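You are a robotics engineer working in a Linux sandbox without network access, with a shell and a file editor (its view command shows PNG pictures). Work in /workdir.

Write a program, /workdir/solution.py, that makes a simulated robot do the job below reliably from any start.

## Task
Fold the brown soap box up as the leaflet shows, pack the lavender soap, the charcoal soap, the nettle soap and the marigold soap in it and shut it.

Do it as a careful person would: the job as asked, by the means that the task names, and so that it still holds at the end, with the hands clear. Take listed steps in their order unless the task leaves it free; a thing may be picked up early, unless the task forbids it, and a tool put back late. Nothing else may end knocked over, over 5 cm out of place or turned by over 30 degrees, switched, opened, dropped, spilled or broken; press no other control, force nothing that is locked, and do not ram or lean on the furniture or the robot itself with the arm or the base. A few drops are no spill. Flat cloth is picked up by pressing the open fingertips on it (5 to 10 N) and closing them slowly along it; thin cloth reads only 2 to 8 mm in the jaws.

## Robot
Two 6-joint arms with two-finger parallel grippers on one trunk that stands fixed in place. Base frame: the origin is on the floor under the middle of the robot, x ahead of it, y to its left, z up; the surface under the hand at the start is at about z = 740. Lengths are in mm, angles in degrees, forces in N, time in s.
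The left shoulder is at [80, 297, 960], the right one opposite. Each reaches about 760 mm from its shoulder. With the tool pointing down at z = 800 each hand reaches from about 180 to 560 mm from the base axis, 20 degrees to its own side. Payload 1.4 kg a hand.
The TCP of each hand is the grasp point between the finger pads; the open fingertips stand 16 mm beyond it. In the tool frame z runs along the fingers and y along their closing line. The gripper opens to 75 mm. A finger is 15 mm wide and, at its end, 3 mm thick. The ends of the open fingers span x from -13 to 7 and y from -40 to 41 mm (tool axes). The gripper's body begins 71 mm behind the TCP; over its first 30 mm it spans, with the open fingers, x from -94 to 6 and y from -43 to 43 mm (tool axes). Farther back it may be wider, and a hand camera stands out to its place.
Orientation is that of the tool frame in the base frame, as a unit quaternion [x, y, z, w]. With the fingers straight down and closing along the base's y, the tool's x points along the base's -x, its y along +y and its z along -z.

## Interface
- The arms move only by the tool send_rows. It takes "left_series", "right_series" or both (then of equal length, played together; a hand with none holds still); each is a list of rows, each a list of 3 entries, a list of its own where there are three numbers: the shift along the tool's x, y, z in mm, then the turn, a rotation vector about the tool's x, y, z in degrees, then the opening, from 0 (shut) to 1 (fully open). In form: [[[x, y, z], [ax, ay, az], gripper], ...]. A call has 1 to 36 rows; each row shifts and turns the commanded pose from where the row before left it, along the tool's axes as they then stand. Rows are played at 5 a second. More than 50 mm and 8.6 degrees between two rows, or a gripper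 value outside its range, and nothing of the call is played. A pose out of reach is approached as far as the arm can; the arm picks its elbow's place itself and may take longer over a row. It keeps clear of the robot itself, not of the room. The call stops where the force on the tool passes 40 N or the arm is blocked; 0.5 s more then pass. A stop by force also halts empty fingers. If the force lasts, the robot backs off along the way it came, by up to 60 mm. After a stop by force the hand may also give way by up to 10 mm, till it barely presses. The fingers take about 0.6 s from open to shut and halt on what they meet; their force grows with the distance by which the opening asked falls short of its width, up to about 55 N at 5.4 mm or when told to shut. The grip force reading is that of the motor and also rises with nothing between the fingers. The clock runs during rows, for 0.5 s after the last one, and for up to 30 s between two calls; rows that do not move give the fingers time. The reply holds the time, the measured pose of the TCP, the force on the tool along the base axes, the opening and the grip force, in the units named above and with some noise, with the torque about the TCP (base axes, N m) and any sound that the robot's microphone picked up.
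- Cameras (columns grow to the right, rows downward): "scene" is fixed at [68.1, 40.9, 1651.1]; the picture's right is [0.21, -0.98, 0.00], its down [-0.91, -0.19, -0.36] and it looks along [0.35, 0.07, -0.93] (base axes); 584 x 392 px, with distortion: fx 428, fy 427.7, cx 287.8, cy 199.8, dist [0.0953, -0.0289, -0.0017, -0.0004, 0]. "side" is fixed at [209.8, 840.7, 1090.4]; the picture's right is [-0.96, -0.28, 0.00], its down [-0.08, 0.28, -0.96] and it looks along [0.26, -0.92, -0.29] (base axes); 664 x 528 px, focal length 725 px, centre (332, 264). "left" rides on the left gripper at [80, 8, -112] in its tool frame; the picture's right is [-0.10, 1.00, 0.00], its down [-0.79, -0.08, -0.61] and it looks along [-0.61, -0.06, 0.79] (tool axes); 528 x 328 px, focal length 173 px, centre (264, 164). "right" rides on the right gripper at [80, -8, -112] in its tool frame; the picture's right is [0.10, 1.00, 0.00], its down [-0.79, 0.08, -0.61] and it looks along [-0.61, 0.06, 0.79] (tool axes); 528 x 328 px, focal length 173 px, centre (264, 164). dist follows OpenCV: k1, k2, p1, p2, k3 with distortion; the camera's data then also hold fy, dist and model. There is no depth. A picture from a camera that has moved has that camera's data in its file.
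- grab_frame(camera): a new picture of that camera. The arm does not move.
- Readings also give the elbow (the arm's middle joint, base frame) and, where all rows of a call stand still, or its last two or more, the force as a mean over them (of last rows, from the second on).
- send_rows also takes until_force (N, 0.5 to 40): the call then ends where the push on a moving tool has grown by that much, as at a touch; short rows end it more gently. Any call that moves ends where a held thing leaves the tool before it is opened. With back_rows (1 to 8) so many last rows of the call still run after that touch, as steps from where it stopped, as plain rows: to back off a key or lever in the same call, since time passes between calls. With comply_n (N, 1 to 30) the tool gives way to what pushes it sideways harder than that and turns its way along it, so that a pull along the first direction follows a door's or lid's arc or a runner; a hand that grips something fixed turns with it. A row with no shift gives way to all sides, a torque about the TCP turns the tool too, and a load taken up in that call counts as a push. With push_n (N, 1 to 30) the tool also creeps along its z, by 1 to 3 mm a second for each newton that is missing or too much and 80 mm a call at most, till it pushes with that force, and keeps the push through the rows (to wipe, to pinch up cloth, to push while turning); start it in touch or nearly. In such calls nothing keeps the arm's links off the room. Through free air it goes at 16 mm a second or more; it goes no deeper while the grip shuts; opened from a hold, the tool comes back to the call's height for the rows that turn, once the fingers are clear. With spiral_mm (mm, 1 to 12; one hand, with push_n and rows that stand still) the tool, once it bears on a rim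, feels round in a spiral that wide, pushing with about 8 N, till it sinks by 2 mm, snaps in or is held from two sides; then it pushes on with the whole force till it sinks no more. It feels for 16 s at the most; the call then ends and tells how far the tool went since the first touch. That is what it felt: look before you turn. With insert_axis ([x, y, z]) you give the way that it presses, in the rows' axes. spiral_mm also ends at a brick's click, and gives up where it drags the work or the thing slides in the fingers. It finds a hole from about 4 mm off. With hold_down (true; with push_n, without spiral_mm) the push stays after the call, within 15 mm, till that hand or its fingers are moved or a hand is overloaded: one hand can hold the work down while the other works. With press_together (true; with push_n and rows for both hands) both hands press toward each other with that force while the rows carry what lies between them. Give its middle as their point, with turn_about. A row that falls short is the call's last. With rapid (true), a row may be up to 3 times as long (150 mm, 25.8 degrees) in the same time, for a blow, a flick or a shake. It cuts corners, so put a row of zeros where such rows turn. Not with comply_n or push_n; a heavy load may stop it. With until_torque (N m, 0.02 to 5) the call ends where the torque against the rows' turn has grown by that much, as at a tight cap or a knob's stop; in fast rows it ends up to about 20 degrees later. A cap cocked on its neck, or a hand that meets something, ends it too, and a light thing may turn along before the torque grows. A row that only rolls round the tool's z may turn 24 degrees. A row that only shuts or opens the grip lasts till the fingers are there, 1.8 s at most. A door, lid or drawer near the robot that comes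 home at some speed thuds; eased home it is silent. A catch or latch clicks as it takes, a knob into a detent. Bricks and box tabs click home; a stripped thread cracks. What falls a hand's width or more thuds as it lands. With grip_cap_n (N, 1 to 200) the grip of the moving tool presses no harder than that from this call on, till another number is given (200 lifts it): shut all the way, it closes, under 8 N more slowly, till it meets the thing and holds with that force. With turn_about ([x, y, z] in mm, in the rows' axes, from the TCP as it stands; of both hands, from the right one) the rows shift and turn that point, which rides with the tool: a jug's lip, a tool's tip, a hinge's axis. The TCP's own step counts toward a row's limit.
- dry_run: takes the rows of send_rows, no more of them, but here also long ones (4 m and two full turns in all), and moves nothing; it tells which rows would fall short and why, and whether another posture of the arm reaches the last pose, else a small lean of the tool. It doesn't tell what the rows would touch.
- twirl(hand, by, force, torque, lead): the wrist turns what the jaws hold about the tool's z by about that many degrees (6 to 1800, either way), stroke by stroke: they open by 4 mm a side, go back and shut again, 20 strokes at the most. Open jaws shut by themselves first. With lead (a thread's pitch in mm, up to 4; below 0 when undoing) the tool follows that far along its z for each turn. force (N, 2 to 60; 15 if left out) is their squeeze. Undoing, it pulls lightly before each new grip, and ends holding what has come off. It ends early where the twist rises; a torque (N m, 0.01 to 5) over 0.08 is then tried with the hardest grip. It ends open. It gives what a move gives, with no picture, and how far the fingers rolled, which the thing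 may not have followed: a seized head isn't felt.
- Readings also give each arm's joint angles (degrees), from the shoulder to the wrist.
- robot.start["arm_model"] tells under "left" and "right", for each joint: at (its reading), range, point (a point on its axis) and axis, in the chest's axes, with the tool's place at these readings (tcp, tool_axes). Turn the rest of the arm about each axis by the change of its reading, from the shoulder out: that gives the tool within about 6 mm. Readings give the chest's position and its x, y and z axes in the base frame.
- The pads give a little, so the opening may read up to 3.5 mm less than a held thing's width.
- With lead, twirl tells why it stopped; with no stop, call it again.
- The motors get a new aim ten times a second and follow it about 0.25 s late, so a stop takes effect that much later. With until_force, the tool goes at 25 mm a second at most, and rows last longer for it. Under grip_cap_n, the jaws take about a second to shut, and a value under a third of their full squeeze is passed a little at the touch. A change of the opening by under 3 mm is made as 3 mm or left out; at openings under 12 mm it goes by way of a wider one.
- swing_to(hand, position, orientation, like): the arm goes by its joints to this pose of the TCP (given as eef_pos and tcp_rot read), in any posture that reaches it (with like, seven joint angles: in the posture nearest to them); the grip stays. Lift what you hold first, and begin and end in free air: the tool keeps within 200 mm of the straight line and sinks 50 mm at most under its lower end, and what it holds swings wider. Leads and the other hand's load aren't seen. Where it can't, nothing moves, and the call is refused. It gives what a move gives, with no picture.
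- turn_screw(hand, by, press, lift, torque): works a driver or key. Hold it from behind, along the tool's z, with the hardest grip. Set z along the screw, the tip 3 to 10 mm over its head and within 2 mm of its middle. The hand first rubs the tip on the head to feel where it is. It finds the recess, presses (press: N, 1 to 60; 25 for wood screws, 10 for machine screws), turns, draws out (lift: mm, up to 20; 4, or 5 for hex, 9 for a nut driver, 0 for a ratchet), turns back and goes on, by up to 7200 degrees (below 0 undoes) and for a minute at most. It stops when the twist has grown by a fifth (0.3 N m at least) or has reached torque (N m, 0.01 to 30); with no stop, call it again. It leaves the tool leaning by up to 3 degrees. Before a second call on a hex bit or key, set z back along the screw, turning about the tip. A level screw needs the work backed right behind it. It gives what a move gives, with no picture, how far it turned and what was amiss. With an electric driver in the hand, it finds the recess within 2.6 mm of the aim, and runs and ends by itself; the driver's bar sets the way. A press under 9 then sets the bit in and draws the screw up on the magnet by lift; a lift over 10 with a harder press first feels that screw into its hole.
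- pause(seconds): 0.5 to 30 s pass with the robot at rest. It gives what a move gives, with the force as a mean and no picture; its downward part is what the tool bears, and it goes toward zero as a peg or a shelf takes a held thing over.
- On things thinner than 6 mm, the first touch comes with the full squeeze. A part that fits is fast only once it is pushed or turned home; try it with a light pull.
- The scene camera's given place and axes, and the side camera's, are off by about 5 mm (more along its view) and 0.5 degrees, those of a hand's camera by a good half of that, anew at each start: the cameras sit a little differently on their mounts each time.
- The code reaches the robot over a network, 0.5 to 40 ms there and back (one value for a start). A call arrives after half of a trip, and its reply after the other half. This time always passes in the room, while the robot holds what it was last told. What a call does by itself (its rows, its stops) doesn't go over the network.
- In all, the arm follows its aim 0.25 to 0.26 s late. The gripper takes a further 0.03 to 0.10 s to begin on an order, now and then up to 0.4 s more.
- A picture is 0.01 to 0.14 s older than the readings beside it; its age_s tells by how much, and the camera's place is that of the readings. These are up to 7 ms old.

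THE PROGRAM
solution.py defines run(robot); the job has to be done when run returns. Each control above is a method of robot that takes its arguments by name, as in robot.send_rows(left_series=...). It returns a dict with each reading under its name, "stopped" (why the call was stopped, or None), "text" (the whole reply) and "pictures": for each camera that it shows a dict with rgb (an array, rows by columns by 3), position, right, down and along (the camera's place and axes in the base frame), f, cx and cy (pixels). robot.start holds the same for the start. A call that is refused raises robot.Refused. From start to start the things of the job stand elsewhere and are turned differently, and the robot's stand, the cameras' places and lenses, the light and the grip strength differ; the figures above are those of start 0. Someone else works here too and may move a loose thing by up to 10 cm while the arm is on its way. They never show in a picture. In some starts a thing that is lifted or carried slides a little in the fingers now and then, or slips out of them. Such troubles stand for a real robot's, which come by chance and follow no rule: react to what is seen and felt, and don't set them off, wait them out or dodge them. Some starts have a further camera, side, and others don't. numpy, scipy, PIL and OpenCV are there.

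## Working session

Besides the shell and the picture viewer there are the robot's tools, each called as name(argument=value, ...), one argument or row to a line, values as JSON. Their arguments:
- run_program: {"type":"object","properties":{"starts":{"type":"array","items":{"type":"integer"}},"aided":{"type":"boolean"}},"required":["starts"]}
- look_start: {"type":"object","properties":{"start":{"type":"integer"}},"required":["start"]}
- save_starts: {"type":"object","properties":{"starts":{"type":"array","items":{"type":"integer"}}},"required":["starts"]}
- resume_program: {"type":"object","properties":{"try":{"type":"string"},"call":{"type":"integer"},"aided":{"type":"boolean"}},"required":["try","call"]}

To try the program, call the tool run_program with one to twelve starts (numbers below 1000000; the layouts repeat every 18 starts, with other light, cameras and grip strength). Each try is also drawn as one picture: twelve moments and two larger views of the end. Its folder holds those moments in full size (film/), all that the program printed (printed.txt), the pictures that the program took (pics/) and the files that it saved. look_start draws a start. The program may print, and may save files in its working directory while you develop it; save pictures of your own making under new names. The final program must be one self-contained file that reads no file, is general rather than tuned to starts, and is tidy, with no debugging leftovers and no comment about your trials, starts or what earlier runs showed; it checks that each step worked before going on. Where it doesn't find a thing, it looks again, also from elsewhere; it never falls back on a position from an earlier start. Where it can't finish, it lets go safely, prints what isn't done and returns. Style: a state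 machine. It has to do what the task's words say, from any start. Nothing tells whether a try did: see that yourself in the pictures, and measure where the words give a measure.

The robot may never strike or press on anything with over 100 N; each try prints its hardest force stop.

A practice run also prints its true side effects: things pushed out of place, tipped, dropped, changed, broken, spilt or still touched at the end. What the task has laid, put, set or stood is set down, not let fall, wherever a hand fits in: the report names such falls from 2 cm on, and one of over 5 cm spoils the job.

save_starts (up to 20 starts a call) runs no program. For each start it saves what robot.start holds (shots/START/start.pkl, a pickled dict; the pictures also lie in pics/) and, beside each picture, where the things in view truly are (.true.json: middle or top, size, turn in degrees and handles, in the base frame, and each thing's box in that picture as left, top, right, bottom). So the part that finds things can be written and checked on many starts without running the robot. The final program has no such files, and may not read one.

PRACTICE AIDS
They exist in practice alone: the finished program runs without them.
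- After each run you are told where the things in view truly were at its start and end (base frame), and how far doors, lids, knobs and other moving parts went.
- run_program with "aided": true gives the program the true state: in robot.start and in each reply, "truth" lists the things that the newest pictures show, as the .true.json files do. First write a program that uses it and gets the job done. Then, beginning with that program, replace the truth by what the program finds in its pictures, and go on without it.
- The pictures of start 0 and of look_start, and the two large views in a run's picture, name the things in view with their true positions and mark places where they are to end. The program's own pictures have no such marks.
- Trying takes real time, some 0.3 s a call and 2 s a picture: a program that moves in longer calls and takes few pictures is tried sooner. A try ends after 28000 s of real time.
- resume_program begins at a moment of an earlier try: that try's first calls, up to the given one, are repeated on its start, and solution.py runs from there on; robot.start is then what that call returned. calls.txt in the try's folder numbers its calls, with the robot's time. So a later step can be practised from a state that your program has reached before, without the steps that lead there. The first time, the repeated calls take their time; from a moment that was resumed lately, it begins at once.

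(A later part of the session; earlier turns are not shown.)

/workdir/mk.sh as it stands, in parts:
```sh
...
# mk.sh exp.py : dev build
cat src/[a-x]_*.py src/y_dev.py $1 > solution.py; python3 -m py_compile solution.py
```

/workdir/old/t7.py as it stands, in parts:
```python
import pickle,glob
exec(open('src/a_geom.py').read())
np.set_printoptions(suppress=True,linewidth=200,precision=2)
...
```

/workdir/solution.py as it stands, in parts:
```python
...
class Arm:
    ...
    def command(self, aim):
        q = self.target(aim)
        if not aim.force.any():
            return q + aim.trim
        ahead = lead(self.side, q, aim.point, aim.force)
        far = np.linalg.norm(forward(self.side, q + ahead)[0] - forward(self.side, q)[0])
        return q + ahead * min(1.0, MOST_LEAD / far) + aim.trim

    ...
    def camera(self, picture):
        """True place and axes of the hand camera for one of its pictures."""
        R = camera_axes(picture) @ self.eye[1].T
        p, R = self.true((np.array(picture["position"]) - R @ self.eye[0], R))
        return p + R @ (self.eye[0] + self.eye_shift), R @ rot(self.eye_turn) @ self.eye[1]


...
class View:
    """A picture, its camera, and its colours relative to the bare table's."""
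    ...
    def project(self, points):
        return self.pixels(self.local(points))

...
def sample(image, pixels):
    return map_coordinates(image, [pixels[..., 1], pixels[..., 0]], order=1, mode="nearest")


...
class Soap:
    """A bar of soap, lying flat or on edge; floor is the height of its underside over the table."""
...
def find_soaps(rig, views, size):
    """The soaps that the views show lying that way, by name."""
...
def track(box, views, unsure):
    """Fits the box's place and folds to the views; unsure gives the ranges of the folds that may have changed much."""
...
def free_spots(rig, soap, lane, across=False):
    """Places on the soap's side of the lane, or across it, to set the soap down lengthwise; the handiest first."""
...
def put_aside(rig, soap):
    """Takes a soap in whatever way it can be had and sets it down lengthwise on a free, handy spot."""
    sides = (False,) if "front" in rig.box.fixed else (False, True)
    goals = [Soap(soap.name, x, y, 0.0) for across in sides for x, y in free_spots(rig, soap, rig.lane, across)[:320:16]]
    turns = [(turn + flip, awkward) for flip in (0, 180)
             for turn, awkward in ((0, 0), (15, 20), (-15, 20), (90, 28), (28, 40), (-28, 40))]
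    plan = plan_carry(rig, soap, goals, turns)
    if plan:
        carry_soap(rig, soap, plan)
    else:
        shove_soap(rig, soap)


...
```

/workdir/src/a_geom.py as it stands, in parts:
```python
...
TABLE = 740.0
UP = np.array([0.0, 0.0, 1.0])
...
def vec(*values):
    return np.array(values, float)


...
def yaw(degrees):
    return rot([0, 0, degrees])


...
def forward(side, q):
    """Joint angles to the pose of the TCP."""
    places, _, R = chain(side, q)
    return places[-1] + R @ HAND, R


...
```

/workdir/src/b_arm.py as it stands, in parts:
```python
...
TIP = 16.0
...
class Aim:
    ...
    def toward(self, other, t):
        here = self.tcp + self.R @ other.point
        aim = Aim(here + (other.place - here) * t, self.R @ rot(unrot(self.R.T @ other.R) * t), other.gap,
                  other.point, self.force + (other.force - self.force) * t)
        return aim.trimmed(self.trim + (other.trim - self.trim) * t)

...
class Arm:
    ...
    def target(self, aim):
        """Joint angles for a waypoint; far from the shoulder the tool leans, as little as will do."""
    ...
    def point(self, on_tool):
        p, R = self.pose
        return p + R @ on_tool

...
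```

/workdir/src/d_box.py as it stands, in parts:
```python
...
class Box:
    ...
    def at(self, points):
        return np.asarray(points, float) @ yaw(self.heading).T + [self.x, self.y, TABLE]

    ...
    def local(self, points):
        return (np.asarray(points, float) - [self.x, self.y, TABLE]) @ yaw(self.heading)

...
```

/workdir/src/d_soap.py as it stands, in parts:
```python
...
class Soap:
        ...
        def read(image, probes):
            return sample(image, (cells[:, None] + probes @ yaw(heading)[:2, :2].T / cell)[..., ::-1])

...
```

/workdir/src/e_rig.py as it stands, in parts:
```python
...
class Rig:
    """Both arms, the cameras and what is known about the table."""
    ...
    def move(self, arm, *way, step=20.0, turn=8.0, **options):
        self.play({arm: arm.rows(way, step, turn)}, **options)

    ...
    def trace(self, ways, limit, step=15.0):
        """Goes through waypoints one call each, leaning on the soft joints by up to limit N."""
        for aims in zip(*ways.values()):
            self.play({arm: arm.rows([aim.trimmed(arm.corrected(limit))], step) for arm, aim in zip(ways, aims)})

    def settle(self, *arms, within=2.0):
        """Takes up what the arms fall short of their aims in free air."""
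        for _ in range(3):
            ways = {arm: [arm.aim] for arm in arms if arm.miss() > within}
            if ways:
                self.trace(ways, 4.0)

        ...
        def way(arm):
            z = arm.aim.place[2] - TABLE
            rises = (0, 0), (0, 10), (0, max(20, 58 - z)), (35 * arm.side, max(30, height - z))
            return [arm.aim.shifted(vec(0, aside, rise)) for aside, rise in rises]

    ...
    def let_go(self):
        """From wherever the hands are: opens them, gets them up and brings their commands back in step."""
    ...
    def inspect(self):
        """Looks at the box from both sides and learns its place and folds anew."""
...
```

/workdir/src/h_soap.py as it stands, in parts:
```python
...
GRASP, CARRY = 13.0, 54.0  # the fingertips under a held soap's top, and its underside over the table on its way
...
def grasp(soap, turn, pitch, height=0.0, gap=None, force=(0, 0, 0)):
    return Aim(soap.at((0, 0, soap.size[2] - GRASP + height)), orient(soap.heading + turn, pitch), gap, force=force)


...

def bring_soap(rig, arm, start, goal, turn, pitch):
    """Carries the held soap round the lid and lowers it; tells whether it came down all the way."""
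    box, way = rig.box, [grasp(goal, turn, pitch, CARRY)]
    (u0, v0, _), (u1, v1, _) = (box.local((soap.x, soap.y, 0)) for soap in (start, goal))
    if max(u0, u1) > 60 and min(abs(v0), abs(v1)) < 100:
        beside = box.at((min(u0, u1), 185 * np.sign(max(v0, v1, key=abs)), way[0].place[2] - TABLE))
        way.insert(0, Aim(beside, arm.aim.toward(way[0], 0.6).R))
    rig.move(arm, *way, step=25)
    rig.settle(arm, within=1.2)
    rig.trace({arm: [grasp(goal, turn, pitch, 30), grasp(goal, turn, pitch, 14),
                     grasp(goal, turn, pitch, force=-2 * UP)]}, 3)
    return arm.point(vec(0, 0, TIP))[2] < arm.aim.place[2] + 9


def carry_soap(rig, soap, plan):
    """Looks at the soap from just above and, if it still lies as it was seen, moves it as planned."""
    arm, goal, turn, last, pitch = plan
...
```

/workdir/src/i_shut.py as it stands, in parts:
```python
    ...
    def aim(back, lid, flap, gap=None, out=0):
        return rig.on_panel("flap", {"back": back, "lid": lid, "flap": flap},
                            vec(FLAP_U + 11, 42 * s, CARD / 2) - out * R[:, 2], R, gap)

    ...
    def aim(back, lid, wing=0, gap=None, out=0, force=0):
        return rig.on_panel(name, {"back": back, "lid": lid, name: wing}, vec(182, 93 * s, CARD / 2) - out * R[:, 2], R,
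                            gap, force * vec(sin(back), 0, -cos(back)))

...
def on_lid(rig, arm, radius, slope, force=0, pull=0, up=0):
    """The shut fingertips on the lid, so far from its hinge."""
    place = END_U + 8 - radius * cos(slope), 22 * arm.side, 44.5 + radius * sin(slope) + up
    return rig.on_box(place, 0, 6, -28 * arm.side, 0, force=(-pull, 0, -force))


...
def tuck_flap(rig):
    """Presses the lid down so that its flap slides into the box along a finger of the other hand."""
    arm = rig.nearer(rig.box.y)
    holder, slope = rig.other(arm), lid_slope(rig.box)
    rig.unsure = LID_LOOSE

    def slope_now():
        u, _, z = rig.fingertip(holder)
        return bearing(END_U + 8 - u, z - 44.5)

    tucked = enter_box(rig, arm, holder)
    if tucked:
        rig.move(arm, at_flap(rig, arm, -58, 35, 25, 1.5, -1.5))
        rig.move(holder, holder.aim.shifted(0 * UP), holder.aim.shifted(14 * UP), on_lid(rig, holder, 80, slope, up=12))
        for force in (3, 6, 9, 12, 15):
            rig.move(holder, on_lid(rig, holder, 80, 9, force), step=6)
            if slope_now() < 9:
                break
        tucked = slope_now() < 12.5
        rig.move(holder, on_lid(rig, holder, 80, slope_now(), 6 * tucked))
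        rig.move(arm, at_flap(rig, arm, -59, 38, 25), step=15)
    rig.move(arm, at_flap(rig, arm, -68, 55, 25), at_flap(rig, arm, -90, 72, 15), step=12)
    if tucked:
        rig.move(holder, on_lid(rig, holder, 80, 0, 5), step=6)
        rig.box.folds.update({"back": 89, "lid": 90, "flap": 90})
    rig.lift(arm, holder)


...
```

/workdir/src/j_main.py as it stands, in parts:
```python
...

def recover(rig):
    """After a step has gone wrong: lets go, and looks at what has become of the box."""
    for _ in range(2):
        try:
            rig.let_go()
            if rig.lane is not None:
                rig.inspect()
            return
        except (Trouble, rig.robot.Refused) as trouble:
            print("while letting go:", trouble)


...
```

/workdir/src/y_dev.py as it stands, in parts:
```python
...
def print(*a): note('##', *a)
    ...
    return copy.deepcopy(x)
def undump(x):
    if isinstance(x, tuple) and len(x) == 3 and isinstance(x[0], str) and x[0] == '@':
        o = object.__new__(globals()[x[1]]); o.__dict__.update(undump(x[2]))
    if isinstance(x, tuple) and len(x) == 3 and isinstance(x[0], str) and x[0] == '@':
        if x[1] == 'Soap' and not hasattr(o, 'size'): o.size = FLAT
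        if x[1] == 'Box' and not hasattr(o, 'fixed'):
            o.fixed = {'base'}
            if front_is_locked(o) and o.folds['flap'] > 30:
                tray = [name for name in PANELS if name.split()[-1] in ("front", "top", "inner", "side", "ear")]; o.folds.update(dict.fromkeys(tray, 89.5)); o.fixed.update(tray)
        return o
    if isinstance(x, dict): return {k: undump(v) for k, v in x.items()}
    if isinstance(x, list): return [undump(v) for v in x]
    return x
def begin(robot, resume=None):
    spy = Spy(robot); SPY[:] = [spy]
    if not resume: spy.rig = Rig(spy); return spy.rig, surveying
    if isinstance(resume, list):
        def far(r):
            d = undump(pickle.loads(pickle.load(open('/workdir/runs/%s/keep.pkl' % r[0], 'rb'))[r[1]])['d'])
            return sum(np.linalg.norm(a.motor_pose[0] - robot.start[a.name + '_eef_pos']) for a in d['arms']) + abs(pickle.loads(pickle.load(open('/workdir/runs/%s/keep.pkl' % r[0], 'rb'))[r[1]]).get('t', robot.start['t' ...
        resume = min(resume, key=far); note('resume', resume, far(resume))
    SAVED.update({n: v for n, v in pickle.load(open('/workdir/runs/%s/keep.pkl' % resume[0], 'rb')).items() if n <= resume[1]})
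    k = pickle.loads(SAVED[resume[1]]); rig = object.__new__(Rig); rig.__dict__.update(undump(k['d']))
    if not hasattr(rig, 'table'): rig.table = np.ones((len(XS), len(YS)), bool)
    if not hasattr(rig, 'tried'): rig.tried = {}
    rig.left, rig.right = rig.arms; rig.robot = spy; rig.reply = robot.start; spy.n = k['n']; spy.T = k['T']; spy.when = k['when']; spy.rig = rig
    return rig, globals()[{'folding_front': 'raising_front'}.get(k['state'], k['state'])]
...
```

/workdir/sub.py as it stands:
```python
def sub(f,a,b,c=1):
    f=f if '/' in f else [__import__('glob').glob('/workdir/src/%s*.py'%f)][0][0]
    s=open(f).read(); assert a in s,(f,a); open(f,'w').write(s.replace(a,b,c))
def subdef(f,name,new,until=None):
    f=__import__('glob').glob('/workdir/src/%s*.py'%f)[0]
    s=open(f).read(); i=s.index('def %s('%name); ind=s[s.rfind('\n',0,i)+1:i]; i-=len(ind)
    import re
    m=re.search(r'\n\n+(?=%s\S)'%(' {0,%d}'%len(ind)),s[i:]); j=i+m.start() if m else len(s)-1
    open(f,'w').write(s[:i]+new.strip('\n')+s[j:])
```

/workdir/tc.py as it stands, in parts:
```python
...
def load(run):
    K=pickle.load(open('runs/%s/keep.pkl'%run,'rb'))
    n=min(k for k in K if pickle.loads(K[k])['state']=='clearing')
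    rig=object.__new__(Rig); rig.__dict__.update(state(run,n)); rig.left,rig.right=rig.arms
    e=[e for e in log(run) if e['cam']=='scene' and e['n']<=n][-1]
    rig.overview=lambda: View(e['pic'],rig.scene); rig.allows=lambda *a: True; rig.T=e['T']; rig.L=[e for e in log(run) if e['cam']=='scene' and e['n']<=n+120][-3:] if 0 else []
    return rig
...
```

```bash
cd /workdir && export OMP_NUM_THREADS=1 && python3 - <<'EOF'
from sub import *
subdef('h_', 'bring_soap', '''def bring_soap(rig, arm, start, goal, turn, pitch):
    """Carries the held soap round the lid and lowers it; tells whether it came down all the way."""
    box, over = rig.box, grasp(goal, turn, pitch, CARRY)
    middle = arm.aim.toward(over, 0.5)
    by_joints = forward(arm.side, (arm.target(arm.aim) + arm.target(over)) / 2)[1]
    if np.trace(by_joints.T @ middle.R) < 1:  # the wrist's stop bars the short way round
        middle.R = yaw(180) @ middle.R
    (u0, v0, _), (u1, v1, _) = (box.local((soap.x, soap.y, 0)) for soap in (start, goal))
    if max(u0, u1) > 60 and min(abs(v0), abs(v1)) < 100:
        middle.place = box.at((min(u0, u1), 185 * np.sign(max(v0, v1, key=abs)), over.place[2] - TABLE))
    rig.move(arm, middle, over, step=25)
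    rig.settle(arm, within=1.2)
    rig.trace({arm: [grasp(goal, turn, pitch, 30), grasp(goal, turn, pitch, 14),
                     grasp(goal, turn, pitch, force=-2 * UP)]}, 3)
    return arm.point(vec(0, 0, TIP))[2] < arm.aim.place[2] + 9
''')
sub('i_', "rig.move(holder, on_lid(rig, holder, 80, 0, 5), step=6)", "rig.move(holder, on_lid(rig, holder, 80, 0.5, 4), step=6)")
s = open('src/j_main.py').read()
s = s[:s.index('def recover(rig)')] + '''STATES = (surveying, clearing, turning, raising_sides, folding_back_ears, easing_back, folding_front_ears,
          raising_front, rolling_front, seating_front, packing, folding_flap, folding_wings, lowering_lid, tucking)
PATIENCE = 18  # how often a state may come round


def title(state):
    return state.__name__.replace("_", " ")


def recover(rig):
    """After a step has gone wrong: lets go, and looks at what has become of the box."""
    for _ in range(3):
        try:
            rig.let_go()
            if rig.lane is not None:
                rig.inspect()
            return
        except (Trouble, rig.robot.Refused) as trouble:
            print("Trouble while letting go:", trouble)


def run(robot):
    """Every state, and every recovery, ends with the hands empty and clear of the box."""
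    rig, state, visits = Rig(robot), surveying, dict.fromkeys(STATES, 0)
    while state:
        visits[state] += 1
        if visits[state] > PATIENCE:
            print("Not done:", ", ".join(title(later) for later in STATES[STATES.index(state):]))
            return
        print("%4.0f s: %s" % (rig.reply["t"], title(state)))
        try:
            state = state(rig)
        except (Trouble, robot.Refused) as trouble:
            print("Trouble:", trouble)
            recover(rig)
    print("The box is folded, packed and shut.")
'''
open('src/j_main.py', 'w').write(s)
EOF
cat src/c_view.py src/d_box.py src/d_soap.py src/d_track.py; awk 'length>120 {print FILENAME": "FNR}' src/[a-x]_*.py
```

```text
# ---------------------------------------------------------------- pictures

def camera_axes(picture):
    axes = np.column_stack([picture[key] for key in ("right", "down", "along")])
    return Rotation.from_matrix(axes).as_matrix()


class View:
    """A picture, its camera, and its colours relative to the bare table's."""

    def __init__(self, picture, place=None):
        self.picture = picture
        self.position, self.axes = place or (np.array(picture["position"], float), camera_axes(picture))
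        rgb = cv2.GaussianBlur(np.asarray(picture["rgb"], np.float32), (0, 0), 0.6) + 4
        self.height, self.width = rgb.shape[:2]
        grey = rgb.mean(2)
        warm = np.log(rgb[..., 0] / rgb[..., 2])
        green = np.log(rgb[..., 1] / np.sqrt(rgb[..., 0] * rgb[..., 2]))
        bright = grey > np.percentile(grey, 50)
        counts, edges = np.histogram(warm[bright], np.arange(-0.5, 1.5, 0.02))
        counts = counts * (edges[:-1] < np.percentile(warm[bright], 45))
        table = bright & (abs(warm - edges[np.convolve(counts, np.ones(5), "same").argmax()] - 0.01) < 0.08)
        self.grey = grey / np.median(grey[table])
        self.warm = warm - np.median(warm[table])
        self.green = green - np.median(green[table])

    def local(self, points):
        return (np.asarray(points, float) - self.position) @ self.axes

    def pixels(self, local):
        """Pixels of points given in the camera's axes."""
        c = self.picture
        depth = np.maximum(local[..., 2], 1.0)
        x, y = local[..., 0] / depth, local[..., 1] / depth
        if c.get("dist") is not None:
            k1, k2, p1, p2, k3 = c["dist"]
            r2 = np.minimum(x * x + y * y, 1.5)
            gain = 1 + k1 * r2 + k2 * r2 ** 2 + k3 * r2 ** 3
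            x, y = (x * gain + 2 * p1 * x * y + p2 * (r2 + 2 * x * x),
                    y * gain + p1 * (r2 + 2 * y * y) + 2 * p2 * x * y)
        return np.stack([c["f"] * x + c["cx"], c.get("fy", c["f"]) * y + c["cy"]], -1)

    def project(self, points):
        return self.pixels(self.local(points))

    def shows(self, pixels, border=3):
        x, y = pixels[..., 0], pixels[..., 1]
        return (x > border) & (x < self.width - 1 - border) & (y > border) & (y < self.height - 1 - border)

    def plan(self, image, xs, ys, z):
        """An image laid out on the level z: rows go along x, columns along y."""
        points = np.stack(np.broadcast_arrays(xs[:, None], ys[None], z), -1)
        pixels = self.project(points).astype(np.float32)
        return cv2.remap(image.astype(np.float32), pixels[..., 0], pixels[..., 1], cv2.INTER_LINEAR)

    def cardness(self):
        """1 on card, -1 on what is plainly something else, 0 where it is too dark to tell."""
        card = np.clip((self.warm - 0.28) / 0.1, -1, 1)
        card = np.minimum(card, np.clip((1.05 - self.warm) / 0.1, -1, 1))
        card = np.minimum(card, np.clip((0.22 - abs(self.green)) / 0.05, -1, 1))
        return card * (self.grey > 0.33)


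def sample(image, pixels):
    return map_coordinates(image, [pixels[..., 1], pixels[..., 0]], order=1, mode="nearest")


def peak(strength, places):
    """Place and height of each row's strongest response, between the samples."""
    best = strength.argmax(1)
    near = np.clip(best[:, None] + np.arange(-2, 3), 0, len(places) - 1)
    weight = np.take_along_axis(strength, near, 1).clip(1e-6) ** 2
    return (weight * places[near]).sum(1) / weight.sum(1), strength.max(1)


def normals(view, points, along, outward):
    """Pixels of edge points, and the edges' outward normals in the picture."""
    pixels = view.project(points)
    run = view.project(points + along) - pixels
    normal = np.column_stack([-run[:, 1], run[:, 0]]) / (np.linalg.norm(run, axis=1)[:, None] + 1e-9)
    return pixels, normal * np.sign(((view.project(points + outward) - pixels) * normal).sum(1))[:, None]


# Outlines of an open finger in the tool frame: two ends, and the way out of the finger.
FINGER_EDGES = [((-7.8, 37.5, 11.2), (-20.3, 37.5, -4.8), (0, -1, 0)),
                ((-20.3, 37.5, -4.8), (-33.6, 37.5, -26.8), (0, -1, 0)),
                ((8, 40.3, 11.2), (8, 43.5, -6.8), (0, 1, 0)),
                ((8, 43.5, -9.8), (8, 56.4, -40.8), (0, 1, 0))]


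def find_eye_shift(arm, pictures):
    """How far the hand camera sits off its given place, from the open fingers' outline."""
    edges = np.array([np.array(edge) * [1, sign, 1] for edge in FINGER_EDGES for sign in (1, -1)])
    a, b, outward = np.repeat(edges, 9, 0).transpose(1, 0, 2)
    points = a + (b - a) * np.tile(np.linspace(0.1, 0.9, 9), len(edges))[:, None]
    view = View(pictures[0], arm.eye)
    grey = np.mean([View(picture).grey for picture in pictures], 0)
    shift = np.zeros(3)
    for reach in (14, 10, 6, 4, 3):
        pixels, normal = normals(view, points - shift, (b - a) / 50, outward)
        steps = np.arange(-reach - 1, reach + 1.1, 0.5)
        line = sample(grey, pixels[:, None] + normal[:, None] * steps[:, None])
        rise = line[:, 4:] - line[:, :-4]
        rough = peak(rise / (line[:, :-4] + 0.15), steps[2:-2])[0]
        found = pixels + normal * peak(rise * (abs(steps[2:-2] - rough[:, None]) < 2.2), steps[2:-2])[0][:, None]
        shift = least_squares(lambda s: ((view.project(points - s) - found) * normal).sum(1), shift,
                              loss="cauchy", f_scale=max(0.4, reach / 6)).x
    return shift


# ---------------------------------------------------------------- the box
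# Box frame: the origin is on the table under the middle of the base, u points to the lid, v to its left.

CARD = 2.6
SIDE_V, END_U, EAR_U, WALL = 91.4, 74.1, 70.8, 39.3
TOP_U, INNER_U, LID_U, FLAP_U, WING_V = -113.4, -120.3, 113.4, 251.0, 86.3

# The left half of the flat blank's outline, from the inner wall to the tuck flap.
HALF_BLANK = [(-157.5, 0), (-157.5, 32), (-160.5, 33), (-160.5, 67), (-157.5, 68), (-157.5, 85.9), (-121.4, 88.7),
              (-121.4, 118.7), (-101.5, 128.7), (-71, 128.7), (-71, 130.7), (71, 130.7), (71, 128.7),
              (97.5, 128.7), (117.3, 118.7), (117.3, 86.3), (119.2, 86.3), (126.2, 100.3), (139.3, 110.4),
              (154.4, 118), (233.5, 118), (245.3, 87.1), (251, 86.3), (251, 82.6), (282.8, 70.4), (282.8, 0)]


def mirrored(half):
    return np.array(half + [(u, -v) for u, v in half[::-1] if v], float)


BLANK = mirrored(HALF_BLANK)


def rim(polygon, spacing=3.0):
    """Points along a clockwise outline, with its direction and outward normal there."""
    points, along = [], []
    for a, b in zip(polygon, np.roll(polygon, -1, 0)):
        length = np.linalg.norm(b - a)
        for t in np.arange(3, length - 2.99, spacing):
            points.append(a + (b - a) * t / length)
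            along.append((b - a) / length)
    points, along = (np.pad(x, ((0, 0), (0, 1))) for x in (points, along))
    return points, along, np.cross(UP, along)


def panels():
    """Name: parent, flat outline, a point of the crease, and the axis that the panel folds about."""
    table = {
        "base": (None, [(-END_U, 0), (-END_U, 90), (END_U, 90), (END_U, 0)], 0, 0),
        "front": ("base", [(TOP_U, 0), (TOP_U, 88.7), (-END_U, 88.7), (-END_U, 0)], -END_U, 1),
        "top": ("front", [(INNER_U, 0), (INNER_U, 88.7), (TOP_U, 88.7), (TOP_U, 0)], TOP_U, 1),
        "inner": ("top", HALF_BLANK[:6] + [(INNER_U, 88.7), (INNER_U, 0)], INNER_U, 1),
        "back": ("base", [(END_U, 0), (END_U, 88.7), (LID_U, 88.7), (LID_U, 0)], END_U, -1),
        "lid": ("back", [(LID_U, 0), (LID_U, WING_V), (FLAP_U, WING_V), (FLAP_U, 0)], LID_U, -1),
        "flap": ("lid", [(FLAP_U, 0)] + HALF_BLANK[-3:], FLAP_U, -1)}
    table = {name: (parent, mirrored(half), vec(u, 0, CARD / 2), vec(0, sign, 0))
             for name, (parent, half, u, sign) in table.items()}
    for side, hand in ((1, "left"), (-1, "right")):
        for name, parent, outline, u, v, axis in (
                ("side", "base", [(-71, SIDE_V), (-71, 130.7), (71, 130.7), (71, SIDE_V)], 0, SIDE_V, (side, 0, 0)),
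                ("front ear", hand + " side", [(-121.4, 94)] + HALF_BLANK[7:10] + [(-71, 94)], -EAR_U, 0, (0, 1, 0)),
                ("back ear", hand + " side", [(71, 94)] + HALF_BLANK[12:15] + [(117.3, 94)], EAR_U, 0, (0, -1, 0)),
                ("wing", "lid", HALF_BLANK[16:22], 0, WING_V, (side, 0, 0))):
            outline = np.array(outline[::side], float) * [1, side]
            table[hand + " " + name] = parent, outline, vec(u, v * side, CARD / 2), vec(*axis)
    return table


PANELS = panels()


class Box:
    """Where the box lies and how far each panel is folded."""

    def __init__(self, x, y, heading):
        self.x, self.y, self.heading = x, y, heading
        self.folds = dict.fromkeys(PANELS, 0.0)
        self.fixed = {"base"}  # the panels that cannot turn any more

    @property
    def pose(self):
        return vec(self.x, self.y, self.heading)

    def outline(self):
        """The corners of the flat blank in the base frame."""
        return self.at(np.pad(BLANK, ((0, 0), (0, 1))))

    def at(self, points):
        return np.asarray(points, float) @ yaw(self.heading).T + [self.x, self.y, TABLE]

    def patch(self, u0, u1, v):
        """The corners of a rectangle of table along the box's middle line."""
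        return self.at([(u0, -v, 0), (u0, v, 0), (u1, v, 0), (u1, -v, 0)])

    def local(self, points):
        return (np.asarray(points, float) - [self.x, self.y, TABLE]) @ yaw(self.heading)

    def frames(self, folds=None):
        """For each panel the turn and shift that take its flat points to the base frame."""
        folds = {**self.folds, **(folds or {})}
        frames = {None: (yaw(self.heading), vec(self.x, self.y, TABLE))}
        for name, (parent, _, point, axis) in PANELS.items():
            (R, t), turn = frames[parent], rot(axis * folds[name])
            frames[name] = R @ turn, R @ (point - turn @ point) + t
        return frames


def lid_rise(box):
    """The angle at which the middle of the lid stands over the back crease."""
    turn, shift = box.frames()["lid"]
    u, _, z = box.local(turn @ vec(182, 0, CARD / 2) + shift)
    return bearing(u - END_U, z - CARD / 2)


def find_blank(views):
    """The flat blank's rough place, by laying its shape over the table seen from above."""
    cell = 4.0
    xs, ys = np.arange(-150, 1100, cell), np.arange(-750, 750, cell)
    card = np.clip(sum(view.plan(view.cardness(), xs, ys, TABLE + CARD) for view in views), -1, 1)
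    best = None
    for heading in np.arange(-180, 180, 2.0):
        corners = (BLANK @ yaw(heading)[:2, :2].T / cell + 80)[:, ::-1]
        shape = cv2.fillPoly(np.zeros((161, 161), np.uint8), [np.int32(corners * 16)], 1, shift=4)
        border = cv2.dilate(shape, np.ones((9, 9), np.uint8)) - shape
        pattern = shape / shape.sum() - 0.6 * border / border.sum()
        score = cv2.matchTemplate(card, pattern.astype(np.float32), cv2.TM_CCORR) / 1.6
        i, j = np.unravel_index(score.argmax(), score.shape)
        if best is None or score[i, j] > best[0]:
            best = score[i, j], Box(xs[i + 80], ys[j + 80], heading)
    return best


def place_camera(view, box, rough):
    """Moves the view's camera so that the flat blank's outline fits; tells whether it did."""
    points, along, outward = rim(BLANK)
    clear = ~((abs(points[:, 1]) < 98) & (abs(abs(points[:, 0]) - 119) < 4))
    turn = yaw(box.heading)
    points, along, outward = box.at(points[clear]), along[clear] @ turn.T, outward[clear] @ turn.T
    if rough:
        card = cv2.GaussianBlur(view.cardness().astype(np.float32), (0, 0), 2)
        probes = [view.local(points[::3] + outward[::3] * d) for d in (-12, 12)]

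        def fit(spin):
            inside, outside = (view.pixels(probe @ rot(spin)) for probe in probes)
            return ((sample(card, inside) - sample(card, outside)) * view.shows(inside) * view.shows(outside)).sum()

        grid = np.arange(-10, 10.1, 2)
        view.axes = view.axes @ rot(max(((a, b, c) for a in grid for b in grid for c in (-6, -3, 0, 3, 6)), key=fit))
    for reach in (16, 12, 8, 5, 3, 2, 2):
        edge = points + np.outer(((view.position - points) * outward).sum(1) < 0, UP * CARD)
        pixels, normal = normals(view, edge, along, outward)
        steps = np.arange(-reach - 3, reach + 3.1, 0.5)
        line = pixels[:, None] + normal[:, None] * steps[:, None]
        warm, grey = sample(view.warm, line), sample(view.grey, line)
        plausible = (warm[:, :-12] > 0.3) & (warm[:, :-12] < 1) & (warm[:, 12:] < 0.25) & (grey[:, 12:] > 0.45)
        offset, strength = peak((warm[:, 4:-8] - warm[:, 8:-4]) * plausible, steps[6:-6])
        good = (strength > 0.12) & view.shows(pixels) & (view.local(edge)[:, 2] > 20)
        if good.sum() < 80:
            return False
        found, local = (pixels + normal * offset[:, None])[good], view.local(edge[good])

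        def misses(x):
            return ((view.pixels((local - x[:3]) @ rot(x[3:] / 4)) - found) * normal[good]).sum(1)

        result = least_squares(lambda x: np.r_[misses(x), x * 0.03], np.zeros(6), loss="cauchy",
                               f_scale=max(0.5, reach / 4), max_nfev=8)
        view.position, view.axes = view.position + view.axes @ result.x[:3], view.axes @ rot(result.x[3:] / 4)
    return (abs(misses(result.x)) < 0.5).sum() > max(130, 0.75 * good.sum())


def calibrate(arms, box, sightings):
    """Fits both arms' errors and the blank's place to the sightings (arm, picture, camera on the box)."""
    eye_shifts = [arm.eye_shift for arm in arms]
    start = vec(box.x, box.y, box.heading)
    spread = np.r_[np.tile([0.5, 0.6, 0.7, 5, 4, 4, 20, 20, 20, 0.7, 0.7, 0.7, 0.35, 0.35, 0.35], 2), 10, 10, 2]

    def misses(x):
        box.x, box.y, box.heading = start + x[30:]
        out = [x / spread]
        for arm, eye_shift, own in zip(arms, eye_shifts, x[:30].reshape(2, 15)):
            arm.joint_error, arm.base_error = own[:6].copy(), own[6:9].copy()
            arm.eye_shift, arm.eye_turn = eye_shift + own[9:12], own[12:].copy()
            usual = vec(380, 100 * arm.side, 820), orient(0)
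            out.append((arm.true(usual)[0] - usual[0]) / 6)
        for arm, picture, (position, axes) in sightings:
            p, R = arm.camera(picture)
            out += [(p - box.at(position)) / 0.7, unrot(R @ (yaw(box.heading) @ axes).T) / 0.17]
        return np.concatenate(out)

    rest = misses(least_squares(misses, np.zeros(33), x_scale=spread, loss="soft_l1", max_nfev=25).x)
    return np.sqrt(np.mean(rest[39:] ** 2))



# ---------------------------------------------------------------- the soaps

FLAT, ON_EDGE, BAND = (68, 46, 24), (68, 24, 46), 27.0
SOAP_NAMES = ("lavender", "charcoal", "nettle", "marigold")


class Soap:
    """A bar of soap, lying flat or on edge; floor is the height of its underside over the table."""

    def __init__(self, name, x, y, heading, floor=0.0, size=FLAT):
        self.name, self.x, self.y, self.heading, self.floor, self.size = name, x, y, heading, floor, size
< truncated lines 305-310 >
...elf.size) / 2 + margin))


def soap_colour(view, name):
    """From 0 to 1, how much each pixel looks like that soap, or like the paper band round it."""
    warm, green, grey = view.warm, view.green, view.grey
    tests = {"lavender": (-(green + 0.03) / 0.13, (0.12 - warm) / 0.15),
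             "charcoal": ((0.72 - grey) / 0.25, (0.14 - warm) / 0.12, (0.12 - abs(green)) / 0.05),
             "nettle": ((green - 0.04) / 0.12, (0.45 - warm) / 0.15, (warm + 0.2) / 0.1),
             "marigold": ((warm - 0.35) / 0.35, (grey - 0.25) / 0.2, (green + 0.03) / 0.06),
             "band": ((grey - 0.5) / 0.3, (0.3 - abs(warm)) / 0.15, (0.12 - abs(green)) / 0.06)}
    return np.clip(np.min(tests[name], 0), 0, 1).astype(np.float32)


def spot_soap(view, name, size, xs, ys):
    """The likeliest rough place for a soap: two coloured ends, a band between them, and other things around."""
    cell, half = xs[1] - xs[0], size[1] / 2
    colour, band = (cv2.GaussianBlur(view.plan(soap_colour(view, key), xs, ys, TABLE + size[2]), (0, 0), 3 / cell)
                    for key in (name, "band"))
    cells = np.argwhere((cv2.GaussianBlur(colour, (0, 0), 20 / cell) > 0.12) & (band > 0.3))
    ends = [(u, v * half) for u in (24, -24) for v in (0.6, -0.6)]
    middle = [(u, v * half) for u in (6, -6) for v in (0.6, 0, -0.6)]
    around = [(u * a, v * b) for u, v in ((50, 0.6 * half), (25, half + 15), (46, half + 12))
              for a in (1, -1) for b in (1, -1)]
    best = 0.0, None
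    for heading in np.arange(-90, 90, 7.5) if len(cells) else ():
        def read(image, probes):
            return sample(image, (cells[:, None] + probes @ yaw(heading)[:2, :2].T / cell)[..., ::-1])

        score = (np.prod(read(colour, ends) + 0.02, 1) ** 0.35 * read(band, middle).mean(1)
                 * (1 - read(colour, around).mean(1)) ** 2)
        if score.max() > best[0]:
            i, j = cells[score.argmax()]
            best = score.max(), Soap(name, xs[i], ys[j], heading, size=size)
    return best


def refine_soap(view, soap):
    """Moves a roughly placed soap onto the edges of its ends and of its band; tells how sharply they fit."""
    colour, light = soap_colour(view, soap.name), np.clip(view.grey, 0.4, 1.1) / 0.7
    half, top = vec(*soap.size) / 2, soap.size[2]
    reach = max(1.5, 1.3 * view.local(soap.at((0, 0, top)))[2] / view.picture["f"])
    eye = (view.position - soap.at((0, 0, 0))) @ yaw(soap.heading)
    across, inside, outside, paper = np.linspace(-1, 1, 12) * (half[1] - 4), [], [], []
    for sign in (1, -1):
        end, flank = (0 if sign * eye[axis] > half[axis] else top for axis in (0, 1))
        for points, outward, on_band in (
                ([(sign * BAND / 2, v, top) for v in across], (-sign, 0, 0), False),
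                ([(sign * half[0], v, end) for v in across[::2]], (sign, 0, 0), False),
                ([(u, sign * half[1], flank) for u in np.r_[-31:-16:3, 19:32:3]], (0, sign, 0), False),
                ([(u, sign * half[1], top) for u in np.linspace(-11, 11, 8)], (0, sign, 0), True)):
            inside += list(points - reach * vec(*outward))
            outside += list(points + reach * vec(*outward))
            paper += [on_band] * len(points)

    def contrast(pose):
        soap.x, soap.y, soap.heading = pose
        near, far = view.project(soap.at([inside, outside]))
        return np.where(paper, sample(light, near) - sample(light, far), sample(colour, near) - sample(colour, far)).mean()

    pose = vec(soap.x, soap.y, soap.heading)
    moves = np.array([(a, b, 2 * c) for a in (0, -1, 1) for b in (0, -1, 1) for c in (0, -1, 1)])
    for step in (2.5, 2.5, 1.5, 1, 0.5, 0.5, 0.25):
        pose = max(pose + step * moves, key=contrast)
    return contrast(pose)


def see_soap(view, name, size, xs, ys, box):
    """A soap as the view shows it within that part of the table, and how surely; or None."""
    score, soap = spot_soap(view, name, size, xs, ys)
    if score < 0.2:
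        return 0.0, None
    u, v, _ = box.local((soap.x, soap.y, 0))
    soap.floor = CARD * (abs(u) < END_U and abs(v) < SIDE_V)
    return score * refine_soap(view, soap), soap


def find_soaps(rig, views, size):
    """The soaps that the views show lying that way, by name."""
    xs, ys, found = np.arange(rig.edge, 790, 3.0), np.arange(-520, 520, 3.0), {}
    for name in SOAP_NAMES:
        score, soap = max((see_soap(view, name, size, xs, ys, rig.box) for view in views), key=lambda seen: seen[0])
        if score > 0.2:
            found[name] = soap
    return found


def fit_soap(rig, view, soap):
    """The soap as a close view shows it near where it was, or None."""
    xs, ys = np.arange(-90, 90, 2.0) + [[soap.x], [soap.y]]
    score, seen = max((see_soap(view, soap.name, size, xs, ys, rig.box) for size in (FLAT, ON_EDGE)),
                      key=lambda seen: seen[0])
    if score > 0.18:
        seen.heading = soap.heading + wrap(seen.heading - soap.heading, 180)
        return seen


# ---------------------------------------------------------------- following the box in pictures

def panel_map():
    """Which panel each square millimetre of the flat blank belongs to."""
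    labels = np.full((500, 300), -1, np.int8)
    for index, (_, outline, _, _) in enumerate(PANELS.values()):
        cv2.fillPoly(labels, [np.int32((outline + MAP_ORIGIN - 0.5)[:, ::-1] * 16)], index, shift=4)
    return labels


def panel_rims():
    """Points on the panels' rims: their panel, place, direction and outward normal, and whether card is cut there."""
    parts = []
    for index, (_, outline, _, _) in enumerate(PANELS.values()):
        points, along, outward = rim(outline, RIM_SPACING)
        beyond = np.int32(points + 1.8 * outward)[:, :2] + MAP_ORIGIN
        cut = PANEL_MAP[beyond[:, 0], beyond[:, 1]] < 0
        parts.append((np.full(len(points), index), points + UP * CARD / 2, along, outward, cut))
    return [np.concatenate(column) for column in zip(*parts)]


MAP_ORIGIN, RIM_SPACING = np.array([190, 150]), 7.0
PANEL_MAP = panel_map()
RIM_PANEL, RIM_POINT, RIM_ALONG, RIM_OUTWARD, RIM_CUT = panel_rims()
CORNER_PANEL = np.concatenate([np.full(len(panel[1]), index) for index, panel in enumerate(PANELS.values())])
CORNER_POINT = np.pad(np.concatenate([panel[1] for panel in PANELS.values()]), ((0, 0), (0, 1))) + UP * CARD / 2


def placed(box):
    """The panels' turns and shifts, and their corners in the base frame."""
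    frames = box.frames()
    turns, shifts = (np.array([frames[name][part] for name in PANELS]) for part in (0, 1))
    return turns, shifts, np.einsum("nij,nj->ni", turns[CORNER_PANEL], CORNER_POINT) + shifts[CORNER_PANEL]


class Evidence:
    """What a view has to say on where card is and where its edges run."""

    def __init__(self, view):
        self.view = view
        dark = (view.grey < 0.45) & (view.warm < 0.25)
        dark[:view.height // 3] = False
        fingers = cv2.dilate(cv2.medianBlur(np.uint8(dark), 5), np.ones((7, 7), np.uint8)) > 0
        card = np.clip(np.minimum(view.warm - 0.27, 1.1 - view.warm) / 0.12, -1, 1)
        card = np.minimum(card, np.clip((0.22 - abs(view.green)) / 0.05, -1, 1))
        self.card = np.float32(card * ~fingers * np.clip(view.grey / 0.2 - 0.3, 0, 1))

        def slopes(image):
            return [cv2.Sobel(np.float32(image), cv2.CV_32F, *order) / 8 for order in ((1, 0), (0, 1))]

        wx, wy = slopes(cv2.GaussianBlur(np.clip(view.warm, 0, 0.6), (0, 0), 0.9))
        gx, gy = slopes(np.log(view.grey + 0.1))
        grain = [cv2.GaussianBlur(part, (0, 0), 1.1) for part in (gx * gx - gy * gy, 2 * gx * gy)]
        self.maps = np.dstack([wx, wy, *grain]) * np.float32(~fingers)[..., None]

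    def shape(self, corners):
        """The pixels that the panels with these corners cover."""
        pixels = np.int32(np.clip(self.view.project(corners), -2000, 2000) * 16)
        mask = np.zeros(self.card.shape, np.uint8)
        for polygon in np.split(pixels, np.flatnonzero(np.diff(CORNER_PANEL)) + 1):
            cv2.fillPoly(mask, [polygon], 1, shift=4)
        return mask

    def cover(self, corners):
        """How much more card than other things lies under the panels."""
        mask = self.shape(corners)
        return cv2.mean(self.card, mask)[0] * cv2.countNonZero(mask)

    def share(self, box):
        """The part of the box's shape that shows card."""
        return cv2.mean(np.uint8(self.card > 0.2), self.shape(placed(box)[2]))[0]

    def search(self, box):
        """For each of several headings, the place on the whole table that suits the box's shape best."""
        xs, ys = np.arange(-120, 1000, 6.0), np.arange(-720, 720, 6.0)
        card = self.view.plan(self.card, xs, ys, TABLE + 15)
        corners = box.local(placed(box)[2])
        for heading in box.heading + np.arange(-90, 91, 15):
            outline = cv2.convexHull(np.int32((corners @ yaw(heading).T)[:, 1::-1] / 6 + 50))
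            shape = cv2.fillPoly(np.zeros((101, 101), np.float32), [outline], 1)
            score = cv2.matchTemplate(card, 2 * shape - cv2.dilate(shape, np.ones((7, 7))), cv2.TM_CCORR)
            i, j = np.unravel_index(score.argmax(), score.shape)
            yield xs[i + 50], ys[j + 50], heading

    def edges(self, turns, shifts, points, along, outward, across):
        """The length of the panels' visible rims that lies on edges of the picture."""
        view = self.view
        eye = np.einsum("pji,pj->pi", turns, view.position - shifts)[:, None]
        rays = (points + outward - view.position) @ turns
        share = (CARD / 2 - eye[..., 2]) / (rays[..., 2] + 1e-9)
        cells = np.int32(np.clip(eye[..., :2] + share[..., None] * rays[..., :2] + MAP_ORIGIN, 0, (499, 299)))
        hit = PANEL_MAP[cells[..., 0], cells[..., 1]] == np.arange(len(turns))[:, None]
        seen = ~(hit & (share > 0) & (share < 1 - 3.5 / np.linalg.norm(points - view.position, axis=1))).any(0)
        middle, ahead, beyond, face = view.project(points[seen] + np.array([0 * along, along, outward, across])[:, seen])
        length = np.linalg.norm(ahead - middle, axis=1) + 1e-9
        normal = (ahead - middle)[:, ::-1] * [-1, 1] / length[:, None]
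        normal *= np.sign(((beyond - middle) * normal).sum(1))[:, None]
        brink = middle + normal * abs(((face - middle) * normal).sum(1))[:, None] * CARD / 2

        def at(image, pixels):
            return cv2.remap(image, np.float32(pixels[None]), None, cv2.INTER_LINEAR)[0]

        (x, y), grain = normal.T, at(self.maps, middle)[:, 2:]
        outline = np.clip(-(at(self.maps, brink)[:, :2] * normal).sum(1) / 0.13, 0, 1.3)
        line = np.sqrt(np.clip(grain[:, 0] * (x * x - y * y) + grain[:, 1] * 2 * x * y, 0, None))
        line = np.tanh(line / 0.08) * np.clip(at(self.card, middle - 3 * normal) + 0.5, 0, 1)
        strength = np.maximum(outline, 0.7 * line) - np.where(RIM_CUT[seen], 0.2, 0.12)
        return (strength * np.minimum(length, 1.2) * view.shows(middle)).sum() * RIM_SPACING


def likeness(box, evidence):
    """How well a box fits the pictures."""
    turns, shifts, corners = placed(box)
    turn = turns[RIM_PANEL]
    points, along, outward = (np.einsum("nij,nj->ni", turn, x) for x in (RIM_POINT, RIM_ALONG, RIM_OUTWARD))
    points += shifts[RIM_PANEL]
    return sum(0.15 * part.cover(corners) + part.edges(turns, shifts, points, along, outward, turn[..., 2])
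               for part in evidence)


def flap_in_wall(box):
    """Whether the tuck flap would have to pass through the finished front wall."""
    turn, shift = box.frames()["flap"]
    u, _, z = box.local([turn @ vec(FLAP_U + d, 0, CARD / 2) + shift for d in range(0, 33, 4)]).T
    return ((abs(u + 71) < 3) & (z < 36)).any()


def track(box, views, unsure):
    """Fits the box's place and folds to the views; unsure gives the ranges of the folds that may have changed much."""
    names = ["x", "y", "heading"] + [name for name in PANELS if name not in box.fixed]
    expected = np.r_[box.pose, [box.folds[name] for name in names[3:]]]
    doubt = np.array([40, 40, 15] + [25 if name in unsure else 5 for name in names[3:]])
    evidence, scores = [Evidence(view) for view in views], {}

    def put(state):
        box.x, box.y, box.heading = state[:3]
        box.folds.update(zip(names[3:], state[3:]))

    def score(state):
        key = state.round(2).tobytes()
        if key not in scores:
            put(state)
            scores[key] = likeness(box, evidence) - 6 * np.log1p(((state - expected) / doubt) ** 2).sum()
            scores[key] -= 300 * ("front" in box.fixed and flap_in_wall(box))
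        return scores[key] if 150 < state[0] < 700 and abs(state[1]) < 400 else -np.inf

    def unit(**amounts):
        return np.array([amounts.get(name, 0.0) for name in names])

    def climb(state, moves, steps):
        for step in steps:
            for move in moves:
                for sign in (1, -1):
                    while score(state + sign * step * move) > score(state):
                        state = state + sign * step * move
        return state

    def sweep(state, step, *group):
        places = [names.index(name) for name in group if name in unsure]
        ranges = [np.arange(*unsure[names[i]], step / (2 if names[i] in ("back", "lid") else 1)) for i in places]
        grid = np.array(np.meshgrid(*ranges)).reshape(len(places), -1).T
        trials = np.tile(state, (len(grid) + 1, 1))
        trials[1:, places] = grid
        return max(trials, key=score)

    def refold(state, pairs):
        for pair in pairs:
            if set(pair) <= set(unsure):
                state = climb(sweep(state, 9, *pair), [unit(**{name: 1}) for name in pair], (3,))
        for name in names:
            if name in unsure:
                state = sweep(state, 4, name)
        return state

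    slides = [unit(x=1), unit(y=1), unit(heading=0.4), unit(y=1, heading=-0.4), unit(y=1, heading=0.4)]
    bends = [unit(**{name: 2}) for name in names[3:]] + [unit(**{a: 2, b: -2}) for a, b in CHAINS] + [
        unit(**{a: 2, b: -3}) for a, b in CHAINS]
    state = max(climb(refold(expected, ()), slides, (4, 2)), climb(expected, slides, (32, 16, 8, 4, 2)), key=score)
    put(state)
    if np.linalg.norm(state[:3] - expected[:3]) > 25 or evidence[-1].share(box) < 0.45:
        starts = [np.r_[pose, expected[3:]] for pose in evidence[-1].search(box)]
        state = max([state] + [climb(start, slides, (16, 8, 4, 2)) for start in starts], key=score)
    state = climb(refold(np.r_[state[:3], expected[3:]], CHAINS), slides, (4, 2))
    state = refold(state, CHAINS)
    for step in (2, 1, 0.5):
        state = climb(climb(state, slides, (2 * step, step)), bends, (max(step, 1),))
    put(state)
    if evidence[-1].share(box) < 0.3:
        put(expected)
        raise Trouble("the box is not to be seen")


CHAINS = [("front", "top"), ("top", "inner"), ("back", "lid"), ("lid", "flap")]
src/d_soap.py: 77
src/d_track.py: 96
src/h_soap.py: 133
```

```bash
cd /workdir && export OMP_NUM_THREADS=1 && python3 - <<'EOF'
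from sub import *
sub('d_s', "        return np.where(paper, sample(light, near) - sample(light, far), sample(colour, near) - sample(colour, far)).mean()",
 "        return np.where(paper, *(sample(image, near) - sample(image, far) for image in (light, colour))).mean()")
sub('d_t', "        middle, ahead, beyond, face = view.project(points[seen] + np.array([0 * along, along, outward, across])[:, seen])",
 "        middle, ahead, beyond, face = view.project((points + [0 * along, along, outward, across])[:, seen])")
sub('h_', "    goals = [Soap(soap.name, x, y, 0.0) for across in sides for x, y in free_spots(rig, soap, rig.lane, across)[:320:16]]",
 "    goals = [Soap(soap.name, x, y, 0.0)\n             for across in sides for x, y in free_spots(rig, soap, rig.lane, across)[:320:16]]")
sub('j_', "except (Trouble, rig.robot.Refused) as trouble", "except (Trouble, ValueError, rig.robot.Refused) as trouble")
sub('j_', "except (Trouble, robot.Refused) as trouble", "except (Trouble, ValueError, robot.Refused) as trouble")
s = open('src/a_geom.py').read()
if not s.startswith('"""'):
    open('src/a_geom.py', 'w').write('''"""Folds the brown soap box from its flat blank, packs the four soaps in it and shuts it.

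The program is a state machine (see run at the end). Each state does one step, then looks at the box with
both hand cameras and the fixed one, and fits a model of the folded card to the pictures to see what the
step has achieved. The arms' joints are soft, so a wanted force is exerted by leading the command.
Lengths are in mm, angles in degrees, forces in N.
"""
''' + s)
EOF
cat > fin.sh <<'EOF'
#!/bin/sh
cd /workdir && cat src/[a-x]_*.py > solution.py && python3 - <<'PY'
import re, ast
s = open('solution.py').read()
s = re.sub(r'\n+(# -{20,} )', r'\n\n\n\1', s)
open('solution.py', 'w').write(s); ast.parse(s)
print(len(s.split('\n')), 'lines; long:', [i + 1 for i, l in enumerate(s.split('\n')) if len(l) > 120])
PY
EOF
chmod +x fin.sh && ./fin.sh && python3 -m pyflakes solution.py 2>&1 | head; grep -n "open(\|pickle\|truth\|DEV" solution.py; python3 - <<'EOF'
import pickle, numpy as np, cv2, time
import solution as S
# offline sanity of the two rewritten vision lines
L = pickle.load(open('/workdir/runs/099_start107/log.pkl','rb'))
src = open('/workdir/src/y_dev.py').read()
import copy
G = S.__dict__
exec(src[src.index('def undump'):src.index('def begin')], G)
for i in range(len(L)-3, len(L)):
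    print(L[i]['n'], L[i]['cam'])
e = L[-1]; box = G['undump'](e['box']); arms = G['undump'](L[-2]['arms'])
views=[]
for x in L[-3:]:
    p = dict(x['pic']); p['rgb'] = cv2.imdecode(p['rgb'], 1)
    views.append((x['cam'], p))
print([v[0] for v in views])
vs = [S.View(p, e['scene'] if c=='scene' else arms[c=='right'].camera(p)) for c,p in views]
t=time.time(); S.track(box, vs, {}); print(box.pose, time.time()-t)
x = [l for l in L if l['cam']=='scene'][4]; p = dict(x['pic']); p['rgb'] = cv2.imdecode(p['rgb'], 1)
class R: edge=265; box=G['undump'](x['box'])
print({k:(round(v.x),round(v.y),round(v.heading)) for k,v in S.find_soaps(R, [S.View(p, x['scene'])], S.FLAT).items()})
EOF
```

```text
2308 lines; long: []
python3.13: No module named pyflakes
700 right
702 scene
703 scene
['right', 'scene', 'scene']
[351.  -24.5   0.6] 0.9138674736022949
{'lavender': (367, 176, -60), 'charcoal': (591, 180, -24), 'nettle': (522, -223, 0), 'marigold': (519, -344, -86)}
```

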